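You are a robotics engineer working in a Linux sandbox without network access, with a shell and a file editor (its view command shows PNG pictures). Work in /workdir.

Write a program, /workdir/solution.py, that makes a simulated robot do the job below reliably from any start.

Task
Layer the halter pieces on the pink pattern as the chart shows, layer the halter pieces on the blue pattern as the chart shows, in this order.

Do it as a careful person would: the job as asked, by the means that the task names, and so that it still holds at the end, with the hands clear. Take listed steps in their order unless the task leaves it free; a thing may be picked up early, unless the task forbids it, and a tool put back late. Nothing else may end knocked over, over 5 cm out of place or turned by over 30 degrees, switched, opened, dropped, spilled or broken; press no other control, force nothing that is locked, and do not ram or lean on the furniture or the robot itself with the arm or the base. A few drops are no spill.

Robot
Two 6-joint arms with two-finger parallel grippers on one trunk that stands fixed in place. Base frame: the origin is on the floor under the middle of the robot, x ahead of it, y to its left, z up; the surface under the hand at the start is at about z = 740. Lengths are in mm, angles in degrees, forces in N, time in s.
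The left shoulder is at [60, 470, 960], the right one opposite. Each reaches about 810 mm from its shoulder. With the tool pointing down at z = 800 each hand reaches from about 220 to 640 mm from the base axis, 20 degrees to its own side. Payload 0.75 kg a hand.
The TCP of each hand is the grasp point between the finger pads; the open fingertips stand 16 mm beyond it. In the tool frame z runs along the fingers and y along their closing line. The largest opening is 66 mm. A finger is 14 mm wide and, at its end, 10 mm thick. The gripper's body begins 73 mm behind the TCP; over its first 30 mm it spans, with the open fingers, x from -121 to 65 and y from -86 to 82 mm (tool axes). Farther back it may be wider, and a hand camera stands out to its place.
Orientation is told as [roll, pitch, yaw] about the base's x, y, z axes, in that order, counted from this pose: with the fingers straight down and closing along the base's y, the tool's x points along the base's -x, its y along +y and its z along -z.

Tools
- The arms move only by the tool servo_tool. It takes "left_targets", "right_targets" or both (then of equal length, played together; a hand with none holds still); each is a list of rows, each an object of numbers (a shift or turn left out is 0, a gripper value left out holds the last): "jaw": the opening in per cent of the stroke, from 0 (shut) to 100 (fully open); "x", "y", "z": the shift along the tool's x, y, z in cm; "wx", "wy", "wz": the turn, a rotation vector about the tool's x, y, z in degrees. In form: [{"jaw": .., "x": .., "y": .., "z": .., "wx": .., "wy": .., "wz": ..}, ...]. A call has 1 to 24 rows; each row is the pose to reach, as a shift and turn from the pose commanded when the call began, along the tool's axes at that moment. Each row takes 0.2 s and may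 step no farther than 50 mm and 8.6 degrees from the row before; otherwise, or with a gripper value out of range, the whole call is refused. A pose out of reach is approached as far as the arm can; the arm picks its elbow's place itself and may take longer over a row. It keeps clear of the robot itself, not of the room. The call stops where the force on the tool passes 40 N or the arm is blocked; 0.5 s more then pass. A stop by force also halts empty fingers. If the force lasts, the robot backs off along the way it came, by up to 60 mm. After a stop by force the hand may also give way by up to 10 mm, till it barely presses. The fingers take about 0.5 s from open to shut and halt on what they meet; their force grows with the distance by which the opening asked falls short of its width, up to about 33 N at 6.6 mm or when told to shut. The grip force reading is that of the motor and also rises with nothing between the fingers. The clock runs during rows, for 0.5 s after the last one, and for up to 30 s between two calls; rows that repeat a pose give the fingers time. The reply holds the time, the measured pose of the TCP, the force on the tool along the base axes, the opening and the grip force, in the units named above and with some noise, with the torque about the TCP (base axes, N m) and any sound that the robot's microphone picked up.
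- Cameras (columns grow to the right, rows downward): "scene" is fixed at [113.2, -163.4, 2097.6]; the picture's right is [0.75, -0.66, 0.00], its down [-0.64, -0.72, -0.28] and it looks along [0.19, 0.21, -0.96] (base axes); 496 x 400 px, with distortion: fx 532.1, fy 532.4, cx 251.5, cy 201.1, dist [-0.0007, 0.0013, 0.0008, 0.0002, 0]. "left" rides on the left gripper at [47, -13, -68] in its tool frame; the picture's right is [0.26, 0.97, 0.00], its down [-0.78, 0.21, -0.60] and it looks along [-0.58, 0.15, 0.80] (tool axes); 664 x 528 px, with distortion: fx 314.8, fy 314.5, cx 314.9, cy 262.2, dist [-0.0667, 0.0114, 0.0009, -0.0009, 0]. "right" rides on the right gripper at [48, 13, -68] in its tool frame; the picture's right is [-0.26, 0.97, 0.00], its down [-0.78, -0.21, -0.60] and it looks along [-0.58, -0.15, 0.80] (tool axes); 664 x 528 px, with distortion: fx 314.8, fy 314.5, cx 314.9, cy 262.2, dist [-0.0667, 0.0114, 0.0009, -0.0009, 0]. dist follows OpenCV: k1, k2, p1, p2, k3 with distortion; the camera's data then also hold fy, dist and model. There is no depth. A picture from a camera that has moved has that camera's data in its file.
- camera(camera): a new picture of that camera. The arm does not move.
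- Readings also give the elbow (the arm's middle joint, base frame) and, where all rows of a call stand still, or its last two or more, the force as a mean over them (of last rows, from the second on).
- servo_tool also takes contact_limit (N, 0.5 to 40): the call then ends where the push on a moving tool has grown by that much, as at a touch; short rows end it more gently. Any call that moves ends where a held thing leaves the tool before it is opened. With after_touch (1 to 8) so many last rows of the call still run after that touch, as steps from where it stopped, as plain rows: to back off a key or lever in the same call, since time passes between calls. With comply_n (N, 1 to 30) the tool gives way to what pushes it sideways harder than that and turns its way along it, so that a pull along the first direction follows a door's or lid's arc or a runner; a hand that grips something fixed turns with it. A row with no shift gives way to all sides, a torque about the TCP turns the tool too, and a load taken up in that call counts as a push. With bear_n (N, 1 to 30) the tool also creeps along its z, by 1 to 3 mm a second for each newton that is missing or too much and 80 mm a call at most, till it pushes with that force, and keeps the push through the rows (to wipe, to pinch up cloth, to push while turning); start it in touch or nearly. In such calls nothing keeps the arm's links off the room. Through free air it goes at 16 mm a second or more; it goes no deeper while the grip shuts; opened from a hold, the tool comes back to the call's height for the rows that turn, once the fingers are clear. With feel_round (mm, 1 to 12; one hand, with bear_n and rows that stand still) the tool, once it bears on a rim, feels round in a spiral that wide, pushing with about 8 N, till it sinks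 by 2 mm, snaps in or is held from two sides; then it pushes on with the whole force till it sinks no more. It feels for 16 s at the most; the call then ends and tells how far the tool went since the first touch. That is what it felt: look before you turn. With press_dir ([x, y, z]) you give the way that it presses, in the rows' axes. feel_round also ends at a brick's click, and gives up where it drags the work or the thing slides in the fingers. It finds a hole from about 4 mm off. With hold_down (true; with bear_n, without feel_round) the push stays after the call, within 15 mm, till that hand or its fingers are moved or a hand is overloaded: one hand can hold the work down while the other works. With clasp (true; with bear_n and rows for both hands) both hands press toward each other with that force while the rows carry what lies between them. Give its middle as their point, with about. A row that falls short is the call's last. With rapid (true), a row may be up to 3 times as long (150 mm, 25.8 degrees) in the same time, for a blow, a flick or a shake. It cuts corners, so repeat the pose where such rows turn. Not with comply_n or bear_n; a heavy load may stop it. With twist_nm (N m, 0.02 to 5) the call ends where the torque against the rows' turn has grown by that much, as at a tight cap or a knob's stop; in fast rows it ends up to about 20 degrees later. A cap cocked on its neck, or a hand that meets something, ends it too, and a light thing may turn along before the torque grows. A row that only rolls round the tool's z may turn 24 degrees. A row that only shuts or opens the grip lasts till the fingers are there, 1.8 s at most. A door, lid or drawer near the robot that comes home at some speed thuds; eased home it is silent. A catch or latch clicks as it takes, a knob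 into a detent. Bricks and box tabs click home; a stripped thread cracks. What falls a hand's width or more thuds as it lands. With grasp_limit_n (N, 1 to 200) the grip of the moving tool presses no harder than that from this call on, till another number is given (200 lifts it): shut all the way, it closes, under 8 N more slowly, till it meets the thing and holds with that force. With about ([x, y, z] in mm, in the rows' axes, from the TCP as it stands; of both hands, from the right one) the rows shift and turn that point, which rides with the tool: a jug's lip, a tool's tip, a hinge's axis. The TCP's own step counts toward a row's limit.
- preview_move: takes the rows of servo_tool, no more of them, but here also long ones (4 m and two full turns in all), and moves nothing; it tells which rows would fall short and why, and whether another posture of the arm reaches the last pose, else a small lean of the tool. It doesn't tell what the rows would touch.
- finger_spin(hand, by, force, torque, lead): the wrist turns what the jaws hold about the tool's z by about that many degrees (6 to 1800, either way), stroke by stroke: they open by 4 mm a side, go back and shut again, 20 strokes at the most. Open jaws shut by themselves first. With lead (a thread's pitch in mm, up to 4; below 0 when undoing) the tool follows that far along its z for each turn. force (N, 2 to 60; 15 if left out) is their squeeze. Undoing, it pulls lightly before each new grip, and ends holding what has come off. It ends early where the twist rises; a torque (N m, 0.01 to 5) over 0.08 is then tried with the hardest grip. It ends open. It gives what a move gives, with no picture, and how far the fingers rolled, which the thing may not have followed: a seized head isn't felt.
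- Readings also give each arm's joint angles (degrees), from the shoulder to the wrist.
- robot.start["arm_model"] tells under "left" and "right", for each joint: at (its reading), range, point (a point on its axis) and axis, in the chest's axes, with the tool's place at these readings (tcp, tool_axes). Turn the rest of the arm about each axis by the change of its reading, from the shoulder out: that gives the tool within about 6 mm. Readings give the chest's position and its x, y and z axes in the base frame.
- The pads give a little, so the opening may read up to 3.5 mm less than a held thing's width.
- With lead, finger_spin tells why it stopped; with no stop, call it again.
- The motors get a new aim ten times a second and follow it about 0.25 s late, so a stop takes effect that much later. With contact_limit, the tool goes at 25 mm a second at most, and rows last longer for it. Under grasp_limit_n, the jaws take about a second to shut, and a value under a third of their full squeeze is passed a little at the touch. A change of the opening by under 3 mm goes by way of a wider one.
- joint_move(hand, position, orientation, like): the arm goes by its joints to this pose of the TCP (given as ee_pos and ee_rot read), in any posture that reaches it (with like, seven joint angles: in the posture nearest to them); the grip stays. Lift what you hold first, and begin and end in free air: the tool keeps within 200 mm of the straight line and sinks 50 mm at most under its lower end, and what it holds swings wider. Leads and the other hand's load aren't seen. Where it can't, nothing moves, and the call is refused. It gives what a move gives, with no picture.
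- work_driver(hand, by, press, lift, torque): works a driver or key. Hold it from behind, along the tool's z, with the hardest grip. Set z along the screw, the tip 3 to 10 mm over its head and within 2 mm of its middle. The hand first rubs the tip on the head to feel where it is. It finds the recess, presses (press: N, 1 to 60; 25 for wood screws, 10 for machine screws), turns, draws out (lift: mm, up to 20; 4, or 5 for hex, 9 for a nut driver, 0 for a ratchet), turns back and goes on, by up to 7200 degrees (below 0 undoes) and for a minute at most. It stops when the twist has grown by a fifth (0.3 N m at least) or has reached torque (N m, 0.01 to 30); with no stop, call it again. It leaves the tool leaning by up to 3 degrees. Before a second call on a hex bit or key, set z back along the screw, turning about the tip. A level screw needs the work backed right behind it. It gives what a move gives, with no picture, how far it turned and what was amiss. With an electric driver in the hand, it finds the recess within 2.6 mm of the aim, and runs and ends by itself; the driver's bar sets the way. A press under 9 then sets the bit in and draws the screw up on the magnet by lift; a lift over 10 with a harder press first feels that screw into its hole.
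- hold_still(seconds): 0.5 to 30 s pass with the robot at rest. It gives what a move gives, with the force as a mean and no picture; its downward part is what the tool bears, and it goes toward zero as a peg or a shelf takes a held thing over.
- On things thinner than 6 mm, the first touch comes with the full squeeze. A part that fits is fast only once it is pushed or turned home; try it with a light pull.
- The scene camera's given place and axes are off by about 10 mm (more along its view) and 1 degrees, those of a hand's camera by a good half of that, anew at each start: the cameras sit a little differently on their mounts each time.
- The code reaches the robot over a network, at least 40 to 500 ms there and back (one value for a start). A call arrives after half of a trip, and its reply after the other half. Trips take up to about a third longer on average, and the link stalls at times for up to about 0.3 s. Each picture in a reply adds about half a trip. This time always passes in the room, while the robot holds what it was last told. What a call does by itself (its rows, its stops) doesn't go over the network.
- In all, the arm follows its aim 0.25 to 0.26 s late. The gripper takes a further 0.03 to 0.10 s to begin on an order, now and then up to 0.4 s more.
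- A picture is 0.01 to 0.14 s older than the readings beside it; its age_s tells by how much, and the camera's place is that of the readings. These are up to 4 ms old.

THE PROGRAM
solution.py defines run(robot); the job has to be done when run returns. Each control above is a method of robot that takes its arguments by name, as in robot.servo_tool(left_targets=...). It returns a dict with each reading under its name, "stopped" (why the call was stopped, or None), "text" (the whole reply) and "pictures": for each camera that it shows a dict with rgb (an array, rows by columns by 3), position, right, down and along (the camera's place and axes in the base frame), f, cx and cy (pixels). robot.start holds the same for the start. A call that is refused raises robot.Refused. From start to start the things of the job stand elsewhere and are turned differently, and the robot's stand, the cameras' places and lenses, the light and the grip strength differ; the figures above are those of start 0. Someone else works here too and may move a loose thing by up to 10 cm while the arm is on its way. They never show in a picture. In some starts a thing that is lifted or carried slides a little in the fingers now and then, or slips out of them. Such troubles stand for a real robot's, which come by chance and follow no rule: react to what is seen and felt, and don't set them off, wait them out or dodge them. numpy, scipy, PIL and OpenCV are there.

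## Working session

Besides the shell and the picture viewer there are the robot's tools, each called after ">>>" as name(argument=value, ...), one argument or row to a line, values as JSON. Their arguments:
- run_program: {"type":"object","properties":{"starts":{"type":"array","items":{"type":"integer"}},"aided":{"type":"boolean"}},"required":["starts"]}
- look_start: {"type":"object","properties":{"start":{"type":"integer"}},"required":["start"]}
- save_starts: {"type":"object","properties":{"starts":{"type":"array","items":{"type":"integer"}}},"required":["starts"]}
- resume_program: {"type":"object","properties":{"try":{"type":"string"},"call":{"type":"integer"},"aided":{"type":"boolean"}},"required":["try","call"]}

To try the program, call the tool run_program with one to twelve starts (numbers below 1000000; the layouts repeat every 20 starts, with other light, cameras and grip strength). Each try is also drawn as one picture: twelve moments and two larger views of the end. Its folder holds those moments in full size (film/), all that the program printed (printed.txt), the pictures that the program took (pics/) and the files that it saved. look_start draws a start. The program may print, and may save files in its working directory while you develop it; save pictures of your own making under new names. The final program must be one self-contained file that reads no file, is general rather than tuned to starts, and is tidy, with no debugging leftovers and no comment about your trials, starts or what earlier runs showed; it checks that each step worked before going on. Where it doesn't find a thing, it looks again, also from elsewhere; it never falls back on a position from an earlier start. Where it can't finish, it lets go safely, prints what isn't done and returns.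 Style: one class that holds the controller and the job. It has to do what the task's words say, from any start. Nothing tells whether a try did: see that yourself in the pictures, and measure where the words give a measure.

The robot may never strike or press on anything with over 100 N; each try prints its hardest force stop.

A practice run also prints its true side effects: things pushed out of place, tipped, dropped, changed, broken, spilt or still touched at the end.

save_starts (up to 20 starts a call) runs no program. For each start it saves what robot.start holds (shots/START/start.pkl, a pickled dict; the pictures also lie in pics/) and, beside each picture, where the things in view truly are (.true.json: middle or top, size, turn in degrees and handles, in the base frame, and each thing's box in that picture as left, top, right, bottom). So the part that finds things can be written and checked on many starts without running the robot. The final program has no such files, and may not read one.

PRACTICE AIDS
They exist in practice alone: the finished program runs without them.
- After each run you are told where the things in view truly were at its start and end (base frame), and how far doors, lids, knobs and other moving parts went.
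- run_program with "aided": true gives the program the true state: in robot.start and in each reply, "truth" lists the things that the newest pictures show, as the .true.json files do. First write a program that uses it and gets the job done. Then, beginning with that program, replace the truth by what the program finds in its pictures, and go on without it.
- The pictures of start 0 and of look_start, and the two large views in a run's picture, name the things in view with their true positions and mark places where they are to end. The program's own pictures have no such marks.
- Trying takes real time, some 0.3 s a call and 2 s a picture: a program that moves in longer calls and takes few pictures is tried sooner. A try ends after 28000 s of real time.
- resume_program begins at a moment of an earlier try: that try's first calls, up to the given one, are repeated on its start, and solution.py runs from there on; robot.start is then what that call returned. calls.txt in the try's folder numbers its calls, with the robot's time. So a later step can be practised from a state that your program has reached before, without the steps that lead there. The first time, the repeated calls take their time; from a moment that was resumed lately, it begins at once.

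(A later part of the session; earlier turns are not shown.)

```bash
cd /workdir; for d in runs/018_*; do echo "#### $d"; grep -v "land\|   T \|GRIPSTOP\|^$\|File\|\^\^\|raise \|  tow\|pattern \[" $d/log.txt | sed 's/along.left//; s/solution.//; s/<run_path>.//' | cut -c1-110 | tr '\n' ';' | sed 's/=====/\n/g; s/  */ /g'; echo; done
```

```text
#### runs/018_start1

 pink gold var 0;PINCH 0 [-6.8 -0.8] z 749.2 stops 1 1.4 tilt 0;RESULT flipped [10.8 -4.3] true [ 9.8 -5. ] ang 0.9 fit 96/99 top 753.0;final h 14;PINCH 2 [-6.8 -0.9] z 749.3 stops 1 1.3 tilt 0; hand miss [1.4 1.9] 0.1 open 1.3;RESULT golddone [-1.4 4.2] true [0.9 0.5] ang 1.1 fit 52/91 top 774.0;GiveUp: not flat;
 pink mesh var 1;shift h 50;PINCH 2 [-8.2 0.8] z 749.5 stops 1 1.7 tilt 0; hand miss [0.6 0.5] -1.4 open 1.7;RESULT meshgate [5.2 2.2] true [5.6 2.4] ang 117.6 fit 31/65 top 772.0;GiveUp: not flat;ed(arm)[0] + [20, 0, 60]); return self.follow(arm, self.line(start, end, step), **options);GiveUp: the left hand cannot reach [419. -25. 966.];
#### runs/018_start10

 pink gold var 0;PINCH 0 [-5.9 -1.2] z 748.1 stops 1 1.5 tilt 0;RESULT flipped [14.7 -4.3] true [13.5 -4.9] ang -4.1 fit 111/114 top 761.0;GiveUp: not flat;
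 pink mesh var 0;shift h 50;PINCH 1 [-10.8 2.1] z 748.8 stops 1 2.1 tilt 0; hand miss [-3. -0.6] 2.3 open 2.1;RESULT meshgate [10.7 1.7] true [ 8.9 -0.1] ang 122.9 fit 41/88 top 778.0;GiveUp: not flat;
 pink lining var 1;final h 14;PINCH 1 [-10.3 0.7] z 750.9 stops 0 2.1 tilt 15; hand miss [-0.4 -1.3] 1.0 open 2.1;RESULT liningdone [-1.7 -3.1] true [ 1.5 -3.3] ang -0.5 fit 54/96 top 768.0;GiveUp: not flat;
 blue gold var 1;PINCH 0 [-8.7 -2.2] z 749.3 stops 0 1.8 tilt 0;RESULT flipped [22.5 7. ] true [21.7 6.5] ang 3.5 fit 116/120 top 753.0;final h 40;PINCH 2 [-8.3 1.5] z 749.6 stops 0 1.7 tilt 0; hand miss [ 0.5 -0. ] -0.3 open 1.4;RESULT golddone [-3.2 -4. ] true [-3.1 -0.8] ang -3.0 fit 44/86 top 771.0;GiveUp: not flat;
 blue mesh var 0;shift h 50;PINCH 0 [-8.5 0.6] z 749.4 stops 1 1.7 tilt 0; hand miss [0.9 0.8] 0.6 open 1.7;RESULT meshgate [11.8 1.8] true [10.8 1.9] ang 2.1 fit 86/107 top 780.0;GiveUp: not flat;
 blue lining var 0;shift h 20;PINCH 1 [-7.7 1.7] z 749.2 stops 1 1.8 tilt 0; hand miss [0.4 1.3] 2.2 open 1.8;RESULT lininggate [4. 5.3] true [5. 3.5] ang 1.6 fit 36/81 top 767.0;GiveUp: not flat;d(arm)[0] + [20, 0, 60]); return self.follow(arm, self.line(start, end, step), **options);GiveUp: the right hand cannot reach [379. -26. 962.];
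#### runs/018_start3

 pink gold var 1;PINCH 0 [-7.3 -1.6] z 749.9 stops 1 2.1 tilt 0;RESULT flipped [ 37.5 -25.9] true [ 36.3 -25. ] ang 9.3 fit 67/120 top 775.0;GiveUp: not flat;
 pink mesh var 0;shift h 50;PINCH 1 [-8.1 -2.2] z 750.0 stops 1 2.1 tilt 0; hand miss [-1.4 1.9] 3.5 open 2.1;RESULT meshgate [5.8 7. ] true [5.9 6.2] ang 135.2 fit 25/95 top 774.0;GiveUp: not flat;
 pink lining var 1;final h 40;PINCH 1 [-12.1 -1.7] z 752.0 stops 0 2.0 tilt 15; hand miss [-2.8 -0.3] 3.7 open 2.0;RESULT liningdone [ 0.4 -4.6] true [ 1.8 -4.7] ang -111.5 fit 45/120 top 779.0;GiveUp: not flat;
 blue gold var 1;PINCH 0 [-8.8 -0.4] z 749.0 stops 1 1.8 tilt 0;RESULT flipped [41.5 -7.3] true [41. -7.9] ang 2.0 fit 98/120 top 754.0;final h 40;ilt', round(np.degrees(np.arccos(-R[2, 2]))));ValueError: cannot convert float NaN to integer;
 blue mesh var 0;shift h 20;PINCH 0 [-6.8 -1. ] z 749.1 stops 1 1.4 tilt 0; hand miss [ 0.4 -1.3] 0.8 open 1.4;RESULT meshgate [ 8.6 -1.8] true [ 7.4 -1.7] ang 1.0 fit 88/102 top 768.0;GiveUp: not flat;
 blue lining var 1;shift h 50;PINCH 1 [-6.2 -0.6] z 749.1 stops 1 1.4 tilt 0; hand miss [-2. -0.4] 0.9 open 1.4;RESULT lininggate [ 1.1 -0.1] true [0.9 0.4] ang 118.6 fit 43/93 top 767.0;GiveUp: not flat;d(arm)[0] + [20, 0, 60]); return self.follow(arm, self.line(start, end, step), **options);GiveUp: the right hand cannot reach [378. -28. 966.];
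#### runs/018_start4

 pink gold var 0;PINCH 0 [-6.9 -0.4] z 749.1 stops 1 2.2 tilt 0;RESULT flipped [22.9 -4.4] true [22. -4.3] ang 2.9 fit 108/118 top 758.0;final h 40;PINCH 2 [-6.8 2.8] z 749.2 stops 1 1.8 tilt 0; hand miss [-0.7 0.8] 0.6 open 1.5;RESULT golddone [-5.4 -0.1] true [-3.9 -1.3] ang 122.2 fit 47/120 top 773.0;GiveUp: not flat;
 pink mesh var 0;shift h 50;PINCH 1 [-7.1 -1.3] z 748.9 stops 1 2.8 tilt 0; hand miss [-0.6 1. ] 0.4 open 2.8;RESULT meshgate [4.7 7.2] true [3.7 8.4] ang 116.8 fit 41/100 top 773.0;GiveUp: not flat;
 pink lining var 1;final h 40;PINCH 1 [-8.5 -1.1] z 751.7 stops 0 1.9 tilt 15; hand miss [-2.8 -0.1] 3.6 open 1.9;RESULT liningdone [-2.2 -3.8] true [-3.5 -3.7] ang 124.8 fit 56/119 top 775.0;GiveUp: not flat;
 blue gold var 0;PINCH 0 [-8.3 -0.9] z 749.0 stops 0 2.7 tilt 0;RESULT flipped [40.3 10.8] true [39.6 10.6] ang 9.7 fit 95/120 top 754.0;final h 14;PINCH 2 [-9.4 0.3] z 749.1 stops 1 1.5 tilt 0; hand miss [ 0.3 -0.2] -0.2 open 1.5;RESULT golddone [-3. -1.4] true [-2.5 -1.6] ang 121.4 fit 60/98 top 771.0;GiveUp: not flat;
 blue mesh var 1;final h 14;PINCH 1 [-7.5 0.5] z 749.5 stops 1 1.7 tilt 15; hand miss [ 0.9 -0.2] 1.9 open 1.7;RESULT meshdone [0.8 3.5] true [-0.1 3.6] ang 75.6 fit 34/98 top 777.0;GiveUp: not flat;
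 blue lining var 0;shift h 50;PINCH 1 [-7.4 -1.6] z 749.0 stops 0 1.9 tilt 0; hand miss [ 0.3 -1. ] 1.7 open 1.9;RESULT lininggate [8.5 0.3] true [8.5 0.8] ang -1.6 fit 86/95 top 754.0;final h 14;PINCH 2 [-7.8 -0.1] z 748.9 stops 1 1.7 tilt 0; hand miss [-0.5 -0.4] -0.2 open 1.7;RESULT liningdone [2.8 2.5] true [3.2 4.4] ang -4.5 fit 64/103 top 774.0;GiveUp: not flat;
#### runs/018_start5

 pink gold var 0;PINCH 0 [-8.1 -1.9] z 750.3 stops 1 3.0 tilt 0;RESULT flipped [23. -0.9] true [21.9 -0.8] ang 0.1 fit 109/120 top 759.0;final h 40;PINCH 2 [-4.5 3.6] z 750.0 stops 1 1.6 tilt 0; hand miss [ 0.3 -1. ] -1.5 open 1.2;RESULT golddone [-3. -1.] true [-1.1 -1.9] ang -0.2 fit 61/94 top 769.0;GiveUp: not flat;
 pink mesh var 0;shift h 50;PINCH 1 [-14.9 0.6] z 750.8 stops 0 2.5 tilt 0; hand miss [0.8 1.8] 1.0 open 2.5;RESULT meshgate [ 4. -4.9] true [ 4.8 -5.4] ang -105.2 fit 33/98 top 773.0;GiveUp: not flat;
 pink lining var 0;shift h 50;PINCH 0 [-2.8 -0.1] z 750.9 stops 0 1.3 tilt 6; hand miss [-0. 2.6] -1.2 open 0.9;RESULT lininggate [-0.8 -2.6] true [-0.6 -2.2] ang 2.6 fit 61/65 top 755.0;final h 40;PINCH 1 [-8.5 1.8] z 749.8 stops 0 2.3 tilt 0; hand miss [ 1.6 -0.1] -2.1 open 2.3;RESULT liningdone [4.8 0.3] true [2.4 2. ] ang 0.6 fit 57/86 top 774.0;GiveUp: not flat;
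 blue gold var 1;PINCH 0 [-8.7 -1.4] z 749.7 stops 1 2.6 tilt 0;RESULT flipped [39.6 0.2] true [38.6 -0.5] ang 0.7 fit 107/120 top 754.0;final h 40;PINCH 2 [-9.2 -1.3] z 749.7 stops 1 1.8 tilt 0; hand miss [-1.1 -0.2] -0.8 open 1.8;RESULT golddone [-1.4 0.1] true [-3.1 -0.8] ang -121.1 fit 37/103 top 771.0;GiveUp: not flat;
 blue mesh var 1;final h 14;PINCH 1 [-7. 1.] z 750.0 stops 0 2.0 tilt 15; hand miss [ 0.3 -3. ] 2.0 open 2.0;RESULT meshdone [-2.8 -1.4] true [-2.2 0.2] ang 0.7 fit 30/102 top 778.0;GiveUp: not flat;
 blue lining var 0;shift h 50;PINCH 1 [-7.8 -0.3] z 749.5 stops 1 1.9 tilt 0; hand miss [-0.4 1.7] 0.6 open 1.9;RESULT lininggate [2.1 2.4] true [4. 0.8] ang -121.0 fit 28/87 top 774.0;GiveUp: not flat;d(arm)[0] + [20, 0, 60]); return self.follow(arm, self.line(start, end, step), **options);GiveUp: the right hand cannot reach [387. -23. 961.];
#### runs/018_start6

 pink gold var 0;PINCH 0 [-7.7 -1.1] z 749.3 stops 1 2.2 tilt 0;RESULT flipped [25.5 -5.5] true [24.6 -5.9] ang 1.8 fit 61/120 top 763.0;GiveUp: not flat;
 pink mesh var 0;shift h 50;PINCH 1 [-10.3 -0.1] z 749.6 stops 1 1.8 tilt 0; hand miss [-2.1 0.7] 1.9 open 1.8;RESULT meshgate [0.7 2.9] true [1.8 3.1] ang -108.4 fit 45/101 top 777.0;GiveUp: not flat;
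 pink lining var 0;shift h 50;PINCH 0 [-6.8 -0.5] z 749.9 stops 0 1.6 tilt 6; hand miss [1.1 0.3] -0.9 open 1.6;RESULT lininggate [ 5.8 -1.3] true [ 6.3 -0.9] ang 2.2 fit 58/72 top 758.0;final h 40;PINCH 1 [-10.6 0.2] z 749.3 stops 0 1.8 tilt 0; hand miss [-0.1 -0.6] 0.5 open 1.8;RESULT liningdone [-2.1 3. ] true [0.7 3.1] ang -126.3 fit 52/94 top 762.0;
 blue gold var 0;PINCH 0 [-9.9 -0.2] z 750.5 stops 0 2.2 tilt 0;RESULT flipped [28. 3.7] true [29. 3.1] ang 27.8 fit 46/120 top 774.0;GiveUp: not flat;d(arm)[0] + [20, 0, 60]); return self.follow(arm, self.line(start, end, step), **options);GiveUp: the right hand cannot reach [379. -26. 955.];
#### runs/018_start8

 pink gold var 1;PINCH 0 [-7.8 -1.4] z 750.2 stops 1 1.8 tilt 0;RESULT flipped [13.8 4.9] true [13.5 4.6] ang -1.4 fit 98/111 top 753.0;final h 14;PINCH 2 [-7.6 1. ] z 750.3 stops 0 1.9 tilt 0; hand miss [0.3 1.6] 1.0 open 1.9;RESULT golddone [-1.4 4.3] true [-0.2 2.2] ang 1.6 fit 64/100 top 771.0;GiveUp: not flat;
 pink mesh var 1;shift h 20;PINCH 2 [-8.1 -0. ] z 750.5 stops 1 1.7 tilt 0; hand miss [0.4 1. ] 0.0 open 1.7;RESULT meshgate [-0.8 1.4] true [0.3 1.4] ang -1.3 fit 60/68 top 758.0;final h 14;PINCH 1 [-9.3 -1.7] z 750.1 stops 1 2.0 tilt 0; hand miss [-0.2 -0. ] -0.4 open 1.9;RESULT meshdone [4.8 8.9] true [3.4 7.3] ang 1.8 fit 46/77 top 769.0;GiveUp: not flat;
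 pink lining var 1;final h 40;PINCH 1 [-8.6 -2.6] z 752.9 stops 0 2.5 tilt 15; hand miss [ 1.3 -1.5] -0.7 open 2.8;RESULT liningdone [ 7.1 -2.5] true [ 5.9 -3.7] ang -118.0 fit 38/94 top 772.0;GiveUp: not flat;
 blue gold var 1;PINCH 0 [-12.2 1.1] z 749.7 stops 0 2.2 tilt 0;RESULT flipped [43.3 18.3] true [43. 17.9] ang -10.9 fit 94/120 top 754.0;final h 40;PINCH 2 [-7.3 2.5] z 749.5 stops 1 1.5 tilt 0; hand miss [-0.4 0.5] 0.7 open 1.5;RESULT golddone [-2.4 -7.9] true [-1.3 -5.5] ang 1.1 fit 37/82 top 771.0;GiveUp: not flat;
 blue mesh var 0;shift h 20;PINCH 0 [-8.6 -1.3] z 748.3 stops 1 1.5 tilt 0; hand miss [ 1. -0.9] 0.2 open 1.5;RESULT meshgate [ 8.2 -1.4] true [ 7.2 -0.8] ang 1.3 fit 100/120 top 774.0;GiveUp: not flat;
 blue lining var 0;shift h 50;ilt', round(np.degrees(np.arccos(-R[2, 2]))));ValueError: cannot convert float NaN to integer;
#### runs/018_start9

 pink gold var 1;PINCH 0 [-5.5 -8.3] z 748.9 stops 1 1.1 tilt 0;RESULT flipped [ 2. -3.3] true [ 1.5 -3.3] ang -3.5 fit 88/91 top 753.0;final h 40;PINCH 2 [-7.1 0.9] z 749.2 stops 0 1.5 tilt 0; hand miss [ 0.9 -0.2] 0.5 open 1.3;RESULT golddone [-3.9 -0.6] true [-2. -2.4] ang 121.3 fit 43/92 top 774.0;GiveUp: not flat;
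 pink mesh var 0;shift h 20;PINCH 1 [-6.8 -1. ] z 749.5 stops 1 2.0 tilt 0; hand miss [0.8 0.7] -0.3 open 1.9;RESULT meshgate [2.3 8.2] true [4.1 5.3] ang 1.5 fit 36/82 top 771.0;GiveUp: not flat;
 pink lining var 1;final h 14;PINCH 1 [-11. 0.3] z 751.6 stops 0 2.1 tilt 15; hand miss [-1. -0.3] 2.6 open 2.1;RESULT liningdone [-1.5 -3.4] true [-1. -5.3] ang -1.0 fit 46/93 top 782.0;GiveUp: not flat;
 blue gold var 1;PINCH 0 [-9.1 -1. ] z 750.6 stops 1 2.2 tilt 0;RESULT flipped [25.5 4. ] true [24.6 3.5] ang -0.5 fit 96/120 top 754.0;final h 40;PINCH 2 [-9.3 0.8] z 750.2 stops 1 1.7 tilt 0; hand miss [0.9 0.6] 0.6 open 1.7;RESULT golddone [-1.5 -1.4] true [-0.3 -1.4] ang 123.6 fit 54/103 top 771.0;GiveUp: not flat;
 blue mesh var 1;final h 14;PINCH 1 [-8.4 1. ] z 750.7 stops 1 1.8 tilt 15; hand miss [-0.8 -3.5] 0.7 open 1.5;RESULT meshdone [-4.1 7.8] true [-3.3 8. ] ang -130.2 fit 31/118 top 779.0;GiveUp: not flat;
 blue lining var 1;shift h 20;ilt', round(np.degrees(np.arccos(-R[2, 2]))));ValueError: cannot convert float NaN to integer;
```

```bash
cd /workdir; ls; ls runs | tail -20; ls runs/018_start1; wc -l dev/*.py
```

```text
dev
pics
runs
shots
solution.py
start0
tmp
015_start5
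015_start6
015_start8
015_start9
016_start5
016_start6
017_start10
017_start4
017_start5
017_start6
017_start8
017_start9
018_start1
018_start10
018_start3
018_start4
018_start5
018_start6
018_start8
018_start9
calls.txt
film
film.png
log.txt
pics
printed.txt
solution.py
v_00_gold.pkl
v_04_flipped.pkl
v_07_goldinend.pkl
v_08_golddone.pkl
v_09_mesh.pkl
v_12_meshtoend.pkl
v_13_meshgate.pkl
x_00_gold_left.png
x_01_backmid_left.png
x_02_backmid_scene.png
x_03_over_left.png
x_04_flipped_left.png
x_05_goldinmid_left.png
x_06_goldinmid_scene.png
x_07_goldinend_left.png
x_08_golddone_left.png
x_09_mesh_left.png
x_10_meshtomid_left.png
x_11_meshtomid_scene.png
x_12_meshtoend_left.png
x_13_meshgate_left.png
  445 dev/core.py
   11 dev/crop.py
   25 dev/e1.py
   60 dev/e10.py
   26 dev/e11.py
   24 dev/e12.py
   31 dev/e13.py
  111 dev/e14.py
   32 dev/e2.py
   28 dev/e3.py
   30 dev/e4.py
   31 dev/e5.py
   48 dev/e6.py
   39 dev/e7.py
   24 dev/e8.py
   31 dev/e9.py
   24 dev/fake.py
   23 dev/kin0.py
   50 dev/lib0.py
   12 dev/mont.py
   12 dev/tab.py
   72 dev/vis0.py
  206 dev/xlib.py
 1395 total
```

```bash
cd /workdir; cat dev/core.py
```

```text
"""Layers the halter pieces on the pink pattern and then on the blue one.

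Lengths are in mm and angles in radians. A hand's pose is the middle between its fingertips with the tool's
axes. Places are told in the frame of the cutting mat's grid, which lies close to the robot's base frame.
"""
from types import SimpleNamespace

import cv2
import numpy as np
from scipy import ndimage
from scipy.spatial.transform import Rotation

HANDS = ("left", "right")
JOINTS = [0, 1, 3, 4, 5, 6]
UP = np.array([0.0, 0.0, 1.0])
DOWNWARD = np.diag([-1.0, 1.0, -1.0])
STROKE = 66.0
TIP = np.array([3.8, 0.0, 16.0])
FRICTION = np.radians([[-0.15, -1.4, -0.4, -0.17, -0.35, -0.25], [0.15, 0.95, 0.4, 0.17, 0.35, 0.25]])

# Silhouette of a fingertip, from the middle of its end: pairs of points along three edges.
FINGER_EDGES = np.array([[[3.5, 0, 0], [-3.5, 0, 0]], [[-5.4, 0.1, -1.2], [-15.4, 2.8, -30]],
                         [[11.2, 14.4, -30], [5.2, 2.4, -1.2]]])

MAT_Z = 749.0
GRID = np.array([19.95, 20.0])

# Half of a cloth piece's outline, from the apex round to the middle of the base.
HALF_OUTLINE = np.array([[75, 0], [71.6, 5], [66.4, 10], [53.4, 20], [38.3, 30], [21.1, 40], [2.2, 50],
                         [-19.3, 60], [-31.7, 65], [-46.3, 70], [-54.6, 72], [-63, 73], [-64.8, 70],
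                         [-67.1, 65], [-68.7, 60], [-70.8, 50], [-72.3, 40], [-74.1, 20], [-74.8, 0]])
OUTLINE = np.vstack([HALF_OUTLINE, HALF_OUTLINE[-2:0:-1] * [1, -1]])
CORNERS = np.array([[75.0, 0.0], [-63.0, 73.0], [-63.0, -73.0]])
WEIGHT_CENTRE = np.array([-17.0, 0.0])
PATTERN_SCALE = 1.067


def rotation(vector):
    return Rotation.from_rotvec(vector).as_matrix()


def rotvec(matrix):
    return Rotation.from_matrix(matrix).as_rotvec()


def unit(v):
    return v / np.linalg.norm(v, axis=-1, keepdims=True)


def wrap(value, period=2 * np.pi):
    return (value + period / 2) % period - period / 2


def turned(points, angle):
    c, s = np.cos(angle), np.sin(angle)
    return np.asarray(points) @ np.array([[c, s], [-s, c]])


def placed(points, pose):
    return turned(points, pose[2]) + pose[:2]


def raised(points, z):
    points = np.asarray(points, float)
    return np.concatenate([points, np.broadcast_to(z, points.shape[:-1])[..., None]], -1)


def tool_axes(yaw, tilt=0.0):
    """Fingers down, turned about the vertical, then tilted about their closing line."""
    return rotation(UP * yaw) @ rotation([0, tilt, 0]) @ DOWNWARD


def camera_axes(picture):
    u, _, v = np.linalg.svd(np.column_stack([picture["right"], picture["down"], picture["along"]]))
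    return u @ v


def project(picture, place, axes, points):
    """Pixels of points; those outside the lens's field fall far off the picture."""
    local = (points - place) @ axes
    depth = np.maximum(local[..., 2], 1e-3)
    x, y = local[..., 0] / depth, local[..., 1] / depth
    k1, k2, p1, p2, k3 = picture.get("dist", np.zeros(5))
    r2 = np.minimum(x * x + y * y, 4.0)
    radial = 1 + r2 * (k1 + r2 * (k2 + r2 * k3))
    u = picture["f"] * (x * radial + 2 * p1 * x * y + p2 * (r2 + 2 * x * x)) + picture["cx"]
    v = picture.get("fy", picture["f"]) * (y * radial + p1 * (r2 + 2 * y * y) + 2 * p2 * x * y) + picture["cy"]
    return np.where((r2 < 4.0)[..., None], np.stack([u, v], -1), -1e3)


def rays(picture, pixels):
    lens = np.array([[picture["f"], 0, picture["cx"]], [0, picture.get("fy", picture["f"]), picture["cy"]], [0, 0, 1]])
    flat = cv2.undistortPointsIter(np.asarray(pixels, float).reshape(-1, 1, 2), lens,
                                   np.asarray(picture.get("dist", np.zeros(5)), float), None, None, (3, 20, 1e-9))
    return raised(flat.reshape(-1, 2), 1.0)


def sample(image, pixels):
    flat = pixels.reshape(pixels.shape[0], -1, 2).astype(np.float32)
    values = cv2.remap(image, flat[..., 0], flat[..., 1], cv2.INTER_LINEAR)
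    return values.reshape(pixels.shape[:-1] + image.shape[2:])


def rim(outline, count):
    """Evenly spaced points on a closed outline, with their outward normals."""
    closed = np.vstack([outline, outline[:1]])
    run = np.r_[0, np.cumsum(np.linalg.norm(np.diff(closed, axis=0), axis=1))]
    at = (np.arange(count) + 0.5) * run[-1] / count
    side = np.searchsorted(run, at) - 1
    along = unit(closed[side + 1] - closed[side])
    return closed[side] + along * (at - run[side])[:, None], np.column_stack([along[:, 1], -along[:, 0]])


class GiveUp(Exception):
    """A step cannot be done."""


class HalterJob:
    def __init__(self, robot):
        self.robot = robot
        self.state = robot.start
        self.arms = {hand: self.describe_arm(hand) for hand in HANDS}
        self.grid_origin = None

    # ---------------------------------------------------------------- kinematics

    def describe_arm(self, hand):
        model, chest = self.state["arm_model"][hand], np.array(self.state["chest position"])
        picture = self.state["pictures"][hand]
        tcp, axes = self.read_pose(hand)
        u, _, v = np.linalg.svd(np.array(model["tool_axes"]).T)
        arm = SimpleNamespace(
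            name=hand, home=np.radians(model["at"])[JOINTS], limits=np.radians(model["range"])[JOINTS],
            points=np.array(model["point"])[JOINTS] + chest, pivots=unit(np.array(model["axis"])[JOINTS]),
            tcp=np.array(model["tcp"]) + chest, axes=u @ v, side=1.0 if hand == "left" else -1.0,
            mount=axes.T @ (picture["position"] - tcp), mount_axes=axes.T @ camera_axes(picture),
            errors=np.zeros(24), expected=np.zeros(24), sightings=[], tip=TIP.copy(),
            band=FRICTION.copy(), slide=np.full(6, 0.5),
            command=(tcp, axes), jaw=STROKE)
        arm.q = arm.aim = arm.home
        return arm

    def read_pose(self, hand):
        turn = Rotation.from_euler("xyz", self.state[hand + "_ee_rot"], degrees=True).as_matrix()
        return np.array(self.state[hand + "_ee_pos"], float), turn @ DOWNWARD

    @staticmethod
    def chain(arm, q):
        """The TCP, the tool's axes, and the joints' axes and places, as the robot itself reckons them."""
        axes, shift, pivots, points = np.eye(3), np.zeros(3), np.empty((6, 3)), np.empty((6, 3))
        for i, turn in enumerate(rotation(arm.pivots * (q - arm.home)[:, None])):
            pivots[i], points[i] = axes @ arm.pivots[i], axes @ arm.points[i] + shift
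            axes = axes @ turn
            shift = points[i] - axes @ arm.points[i]
        return axes @ arm.tcp + shift, axes @ arm.axes, pivots, points

    def true_chain(self, arm, q):
        """The same with the arm's errors: joint offsets, sag, and the turn and shift of its foot."""
        tcp, _, pivots, points = self.chain(arm, q)
        load = np.cross(pivots, tcp - points)[:, 2] / 400
        tcp, axes, pivots, points = self.chain(arm, q + arm.errors[:6] + arm.errors[6:12] * load)
        turn, foot = rotation(arm.errors[12:15]), arm.points[1]
        shift = foot + arm.errors[15:18] - turn @ foot
        return turn @ tcp + shift, turn @ axes, pivots @ turn.T, points @ turn.T + shift, load

    def tip_pose(self, arm, q=None):
        tcp, axes = self.true_chain(arm, arm.q if q is None else q)[:2]
        return tcp + axes @ (arm.tip + arm.errors[21:] - arm.expected[21:]), axes

    def camera_pose(self, arm, q):
        tcp, axes = self.true_chain(arm, q)[:2]
        return tcp + axes @ (arm.mount + arm.errors[21:]), axes @ rotation(arm.errors[18:21]) @ arm.mount_axes

    def solve(self, arm, place, axes, seed, as_read=False):
        """Joint readings for a pose of the fingertips, or of the TCP as read; and how far they miss it."""
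        q = seed.copy()
        for _ in range(40):
            at, now, pivots, points = (self.chain if as_read else self.true_chain)(arm, q)[:4]
            if not as_read:
                at = at + now @ (arm.tip + arm.errors[21:] - arm.expected[21:])
            miss = np.r_[place - at, 200 * rotvec(axes @ now.T)]
            if np.linalg.norm(miss) < 0.02:
                break
            jacobian = np.vstack([np.cross(pivots, at - points).T, 200 * pivots.T])
            step = np.linalg.solve(jacobian.T @ jacobian + 9 * np.eye(6), jacobian.T @ miss)
            q = np.clip(q + step / max(1, np.abs(step).max() / 0.4), *arm.limits.T)
        return q, np.linalg.norm(miss)

    # ---------------------------------------------------------------- motion

    def note(self, reply):
        self.state = reply
        for arm in self.arms.values():
            seed = np.radians(reply[arm.name + "_joint angles"])[JOINTS]
            arm.q = self.solve(arm, *self.read_pose(arm.name), seed, as_read=True)[0]

    def send(self, arm, poses, **options):
        """Plays (TCP, axes, opening) rows as the robot reckons them; returns why it stopped, if it did."""
        rows, (tcp, axes) = [], arm.command
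        for place, turn, jaw in poses:
            spin = rotvec(axes.T @ turn)
            parts = int(max(np.linalg.norm(place - tcp) / 48, np.linalg.norm(spin) / np.radians(8.3))) + 1
            rows += [(tcp + (place - tcp) * k / parts, axes @ rotation(spin * k / parts), jaw)
                     for k in range(1, parts + 1)]
            tcp, axes = place, turn
        for first in range(0, len(rows), 24):
            tcp, axes = arm.command
            targets = []
            for place, turn, jaw in rows[first:first + 24]:
                values = np.r_[axes.T @ (place - tcp) / 10, np.degrees(rotvec(axes.T @ turn)), 100 * jaw / STROKE]
                targets.append(dict(zip(("x", "y", "z", "wx", "wy", "wz", "jaw"), values.tolist())))
            self.note(self.robot.servo_tool(**{arm.name + "_targets": targets}, **options))
            arm.command, arm.jaw = (place, turn), jaw
            if self.state["stopped"]:
                arm.command, arm.aim, arm.slide = self.read_pose(arm.name), arm.q, np.full(6, 0.5)
                return self.state["stopped"]
        return None

    def led(self, arm):
        """The pose to command: each joint's aim is led by its friction, toward the way it last moved."""
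        return self.chain(arm, arm.aim + arm.band[0] + arm.slide * (arm.band[1] - arm.band[0]))[:2]

    @staticmethod
    def learn_friction(arm):
        short = arm.aim - arm.q
        share = np.where(arm.slide == 1, [[0.4], [1]], np.where(arm.slide == 0, [[1], [0.4]], 0.4))
        band = np.clip(arm.band + share * short, -0.07, 0.07)
        width = np.clip(band[1] - band[0], 0.4 * np.ptp(FRICTION, axis=0), 3 * np.ptp(FRICTION, axis=0))
        held = band[0] + arm.slide * (band[1] - band[0])
        arm.band = np.array([held - arm.slide * width, held + (1 - arm.slide) * width])

    def follow(self, arm, poses, jaw=None, rest=1, touching=False, **options):
        """Runs the fingertips through poses, a row each."""
        jaws = np.broadcast_to(arm.jaw if jaw is None else jaw, len(poses))
        rows = []
        for (place, axes), opening in zip(poses, jaws):
            q, miss = self.solve(arm, place, axes, arm.aim)
            if miss > 3:
                raise GiveUp(f"the {arm.name} hand cannot reach {np.round(place)}")
            arm.slide = np.clip(arm.slide + 3 * (q - arm.aim) / (arm.band[1] - arm.band[0]), 0, 1)
            arm.aim = q
            rows.append((*self.led(arm), opening))
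        stopped = self.send(arm, rows + rows[-1:] * rest, **options)
        if rest and not touching and not stopped:
            self.learn_friction(arm)
        return stopped

    @staticmethod
    def line(start, end, step=35.0, turn=0.12):
        spin = rotvec(start[1].T @ end[1])
        count = int(max(np.linalg.norm(end[0] - start[0]) / step, np.linalg.norm(spin) / turn)) + 1
        return [(start[0] + (end[0] - start[0]) * k / count, start[1] @ rotation(spin * k / count))
                for k in range(1, count + 1)]

    def aimed(self, arm):
        return self.tip_pose(arm, arm.aim)

    def move(self, arm, place, axes=None, step=35.0, **options):
        start = self.aimed(arm)
        end = np.asarray(place, float), start[1] if axes is None else axes
        return self.follow(arm, self.line(start, end, step), **options)

    def settle(self, arm, within=0.8, tries=4):
        """Urges on each joint that friction holds short of its aim."""
        for _ in range(tries):
            if np.linalg.norm(self.tip_pose(arm)[0] - self.aimed(arm)[0]) < within:
                break
            short = arm.aim - arm.q
            arm.slide = np.where(np.abs(short) > np.radians(0.07), short > 0, arm.slide).astype(float)
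            self.send(arm, [(*self.led(arm), arm.jaw)] * 2)
            self.learn_friction(arm)

    def posture(self, arm, place, axes):
        """A first guess of the joints, elbow up, for a pose."""
        reach = (np.asarray(place) - 215 * axes[:, 2] - arm.points[1])[:2]
        bearing = np.arctan2(reach[1], reach[0])
        yaw = np.arctan2(-axes[0, 1], axes[1, 1])
        sense = arm.pivots[0, 2]
        return np.array([sense * bearing, 0.5, 1.5, 0.0, 1.1, wrap(yaw - bearing) * -sense])

    # ---------------------------------------------------------------- calibration

    def look(self, arm):
        """A picture from a hand at rest, with the camera's true pose; the mat's grid refines the arm's errors."""
        picture = self.robot.camera(camera=arm.name)["pictures"][arm.name]
        axes = camera_axes(picture) @ arm.mount_axes.T
        q = self.solve(arm, picture["position"] - axes @ arm.mount, axes, arm.q, as_read=True)[0]
        arm.q = q
        return self.register(arm, picture, q)

    def register(self, arm, picture, q):
        place, axes = self.camera_pose(arm, q)
        found = self.fit_grid(picture, place, axes, sure=len(arm.sightings) >= 3)
        if found is not None:
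            axes, height, node = found
            if self.grid_origin is None:
                self.grid_origin = place[:2] + node
            place = np.r_[place[:2] + wrap(self.grid_origin - place[:2] - node, GRID), MAT_Z + height]
            arm.sightings.append((q, place, axes))
            self.calibrate(arm)
        return SimpleNamespace(picture=picture, place=place, axes=axes, arm=arm, on_grid=found is not None,
                               image=cv2.GaussianBlur(picture["rgb"].astype(np.float32), (0, 0), 0.7))

    def calibrate(self, arm):
        spread = np.r_[np.radians([0.6, 0.5, 0.5, 3, 3, 3]), np.radians([0.4] * 6), np.radians([0.3] * 3), [6, 6, 3],
                       np.radians([0.4] * 3), [1.5] * 3]
        scale = np.r_[[1 / 0.3] * 3, [1 / np.radians(0.06)] * 3]
        for _ in range(3):
            normal, pull = np.diag(spread ** -2.0), (arm.expected - arm.errors) / spread ** 2
            for q, place, axes in arm.sightings[:6] + arm.sightings[6:][-24:]:
                _, tool, pivots, points, load = self.true_chain(arm, q)
                at, now = self.camera_pose(arm, q)
                joints = np.vstack([np.cross(pivots, at - points).T, pivots.T])
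                foot = np.vstack([np.cross(np.eye(3), at - points[1]).T, np.eye(3)])
                zero = np.zeros((3, 3))
                jacobian = np.hstack([joints, joints * load, foot, np.eye(6, 3), np.block([[zero, tool], [tool, zero]])])
                jacobian *= scale[:, None]
                miss = np.r_[place - at, rotvec(axes @ now.T)] * scale
                weight = 1 / np.sqrt(1 + miss @ miss / 50)
                normal += weight * jacobian.T @ jacobian
                pull += weight * jacobian.T @ miss
            arm.errors = arm.errors + np.linalg.solve(normal, pull)

    @staticmethod
    def mat_mask(rgb):
        red, green, blue = cv2.split(cv2.GaussianBlur(rgb.astype(np.float32), (0, 0), 1.5) + 4)
        return (green > 1.12 * red) & (green > 0.97 * blue) & (green > 35)

    def grid_lines(self, rgb):
        """Pixels on thin bright lines of the mat, with the lines' directions and strengths."""
        mat = cv2.erode(self.mat_mask(rgb).astype(np.uint8), np.ones((7, 7), np.uint8)) > 0
        light = cv2.GaussianBlur(np.log(rgb.astype(np.float32).sum(2) + 30), (0, 0), 1.2)
        gx, gy = cv2.Sobel(light, -1, 1, 0) / 8, cv2.Sobel(light, -1, 0, 1) / 8
        xx, yy, xy = (cv2.Sobel(light, -1, *order) / 4 for order in ((2, 0), (0, 2), (1, 1)))
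        a, b = (yy - xx) / 2, -xy
        strength = np.hypot(a, b) - (xx + yy) / 2
        across = np.arctan2(b, a) / 2
        offset = (gx * np.cos(across) + gy * np.sin(across)) / np.maximum(strength, 1e-6)
        ridge = mat & (xx + yy < 0) & (strength > 0.002)
        mean_a, mean_b, total = (cv2.GaussianBlur(v * strength * ridge, (0, 0), 2.5) for v in (a, b, np.hypot(a, b)))
        straight = np.hypot(mean_a, mean_b) / (total + 1e-12)
        v, u = np.nonzero(ridge & (np.abs(offset) < 0.6) & (straight > 0.7))
        best = np.argsort(-(strength * straight)[v, u])[:5000]
        v, u = v[best], u[best]
        pixels = np.column_stack([u + offset[v, u] * np.cos(across[v, u]), v + offset[v, u] * np.sin(across[v, u])])
        angle = np.arctan2(mean_b[v, u], mean_a[v, u]) / 2
        return pixels, np.column_stack([-np.sin(angle), np.cos(angle)]), strength[v, u]

    def fit_grid(self, picture, place, axes, sure):
        """The camera's axes, its height and the way to a grid node under it, or None without a clear grid."""
        pixels, along, strength = self.grid_lines(picture["rgb"])
        if len(pixels) < 400:
            return None
        sight = unit(rays(picture, pixels))
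        planes = unit(np.cross(sight, rays(picture, pixels + along)))
        near = (sight @ axes[2]) < -0.45
        if near.sum() < 400:
            return None
        sight, planes = sight[near], planes[near]
        trust = np.minimum(strength[near] / np.percentile(strength[near], 70), 1)
        each = np.arange(len(sight))

        # Each line's plane of sight holds one of the grid's two directions.
        askew = np.abs((planes @ axes.T)[:, :2]) / np.sqrt(np.maximum(1 - (sight @ axes.T)[:, :2] ** 2, 0.05))
        across = 1 - askew.argmin(1)
        trust = trust * (askew.min(1) < (0.15 if sure else 0.25))

        # Under the right turn and height the lines fall evenly spaced; their phase gives the node.
        span, few = np.radians([0] if sure else np.arange(-7.5, 8, 1.25)), np.nonzero(trust)[0][::1 if sure else 5]
        heights = place[2] - MAT_Z + np.arange(-6, 7) * (0.5 if sure else 2.0)
        members, best = np.eye(2, dtype=np.float32)[across[few]] * trust[few, None].astype(np.float32), -1
        for turn in rotation(np.stack(np.meshgrid(span, span, span), -1).reshape(-1, 3)) @ axes:
            seen = sight[few] @ turn.T
            slope = seen[np.arange(len(few)), across[few]] / -seen[:, 2] / GRID[across[few]]
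            phase = np.outer(2 * np.pi * heights, slope).astype(np.float32)
            sums = np.cos(phase) @ members + 1j * (np.sin(phase) @ members)
            score = np.abs(sums).sum(1)
            if score.max() > best:
                best, axes, height = score.max(), turn, heights[score.argmax()]
                node = np.angle(sums[score.argmax()]) / (2 * np.pi) * GRID

        for width in (4, 3, 2, 1.5, 1, 0.8, 0.8, 0.8):
            seen = sight @ axes.T
            hit = seen * (height / -seen[:, 2:])
            slant = np.eye(3)[across] + np.outer(hit[each, across] / height, UP)
            pixel = np.linalg.norm((slant @ axes)[:, :2], axis=1) * (hit @ axes[:, 2]) / picture["f"]
            miss = wrap(hit[each, across] - node[across], GRID[across]) / pixel
            jacobian = np.column_stack([np.cross(hit, slant), slant[:, 2], -np.eye(2)[across]]) / pixel[:, None]
            weight = trust / (1 + (miss / width) ** 2) ** 2
            normal = jacobian.T * weight @ jacobian + 1e-3 * np.eye(6)
            step = -np.linalg.solve(normal, jacobian.T * weight @ miss)
            axes, height, node = rotation(step[:3]) @ axes, height + step[3], node + step[4:]
        doubt = np.sqrt(np.diag(np.linalg.inv(normal)))
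        if trust[np.abs(miss) < 1].sum() < 0.6 * trust.sum() or doubt[3:].max() > 0.7:
            return None
        return axes, height, node

    def find_fingertips(self, arm, picture, opening):
        """Fits the fingertips' silhouettes, which tells how the camera sits on its mount; returns the fit's share."""
        steps = [np.linspace(0, 1, n)[:, None] for n in (6, 20, 20)]
        half = np.vstack([a + (b - a) * t for (a, b), t in zip(FINGER_EDGES, steps)]) + [0, opening / 2, 0]
        runs = np.vstack([np.tile(unit(b - a), (len(t), 1)) for (a, b), t in zip(FINGER_EDGES, steps)])
        points, runs = np.vstack([half, half * [1, -1, 1]]) + TIP, np.vstack([runs, runs * [-1, 1, -1]])

        def seen(shift, where=points):
            return project(picture, arm.mount + shift, arm.mount_axes, where)

        def outward(shift):
            along = unit(seen(shift, points + runs) - seen(shift))
            return np.column_stack([-along[:, 1], along[:, 0]])

        light = cv2.GaussianBlur(picture["rgb"].max(2).astype(np.float32), (0, 0), 0.9)
        shifts = np.stack(np.meshgrid(*[np.arange(-20, 21, 1.33)] * 3), -1).reshape(-1, 1, 3)
        pixels, normals, level = seen(shifts), outward(np.zeros(3)), np.log(light + 15)
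        contrast = sample(level, pixels + 3.5 * normals) - sample(level, pixels - 3.5 * normals)
        shift = shifts[np.argmax(np.clip(contrast, -0.4, 0.4).mean(1)), 0]
        for span in (5, 3, 2, 2):
            pixels, normals, t = seen(shift), outward(shift), np.arange(-span, span, 0.1)
            probe = pixels[:, None] + t[:, None] * normals[:, None]
            rise = sample(light, probe + 0.7 * normals[:, None]) - sample(light, probe - 0.7 * normals[:, None])
            miss = t[rise.argmax(1)]
            weight = np.clip(rise.max(1) / 10, 0, 1) / (1 + (2 * miss / span) ** 2) ** 2
            jacobian = np.column_stack([((seen(shift + d) - pixels) * normals).sum(1) for d in np.eye(3)])
            shift = shift + np.linalg.solve(jacobian.T * weight @ jacobian + np.eye(3), jacobian.T * weight @ miss)
        arm.errors[21:] = arm.expected[21:] = shift
        return np.mean((np.abs(miss) < 1.2) & (rise.max(1) > 2))

    # ---------------------------------------------------------------- outlines

    def fit_outline(self, view, outline, pose, z, spans=(10, 5, 2.5, 1.5, 1.5)):
        """Draws an outline onto the colour edges near it; returns its pose, and each rim point's miss or NaN."""
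        points, normals = rim(outline, 120)
        pose, size = np.array(pose, float), np.array(view.image.shape[1::-1])
        for span in spans:
            at, out, t = placed(points, pose), turned(normals, pose[2]), np.arange(-span - 1, span + 1.01, 0.25)
            pixels = project(view.picture, view.place, view.axes, raised(at[:, None] + t[:, None] * out[:, None], z))
            colours = sample(view.image, pixels)
            visible = ((pixels > 2) & (pixels < size - 3)).all((1, 2)) & (colours.max(2).min(1) > 45)
            change = np.linalg.norm(colours[:, 8:] - colours[:, :-8], axis=2)
            miss = t[4:-4][change.argmax(1)]
            weight = visible * np.clip(change.max(1) / 20, 0, 1) / (1 + (2 * miss / span) ** 2) ** 2
            lever = at - pose[:2]
            jacobian = np.column_stack([out, lever[:, 0] * out[:, 1] - lever[:, 1] * out[:, 0]])
            pose += np.linalg.solve(jacobian.T * weight @ jacobian + np.diag([0.1, 0.1, 300]), jacobian.T * weight @ miss)
        return pose, np.where(visible, miss, np.nan)
```

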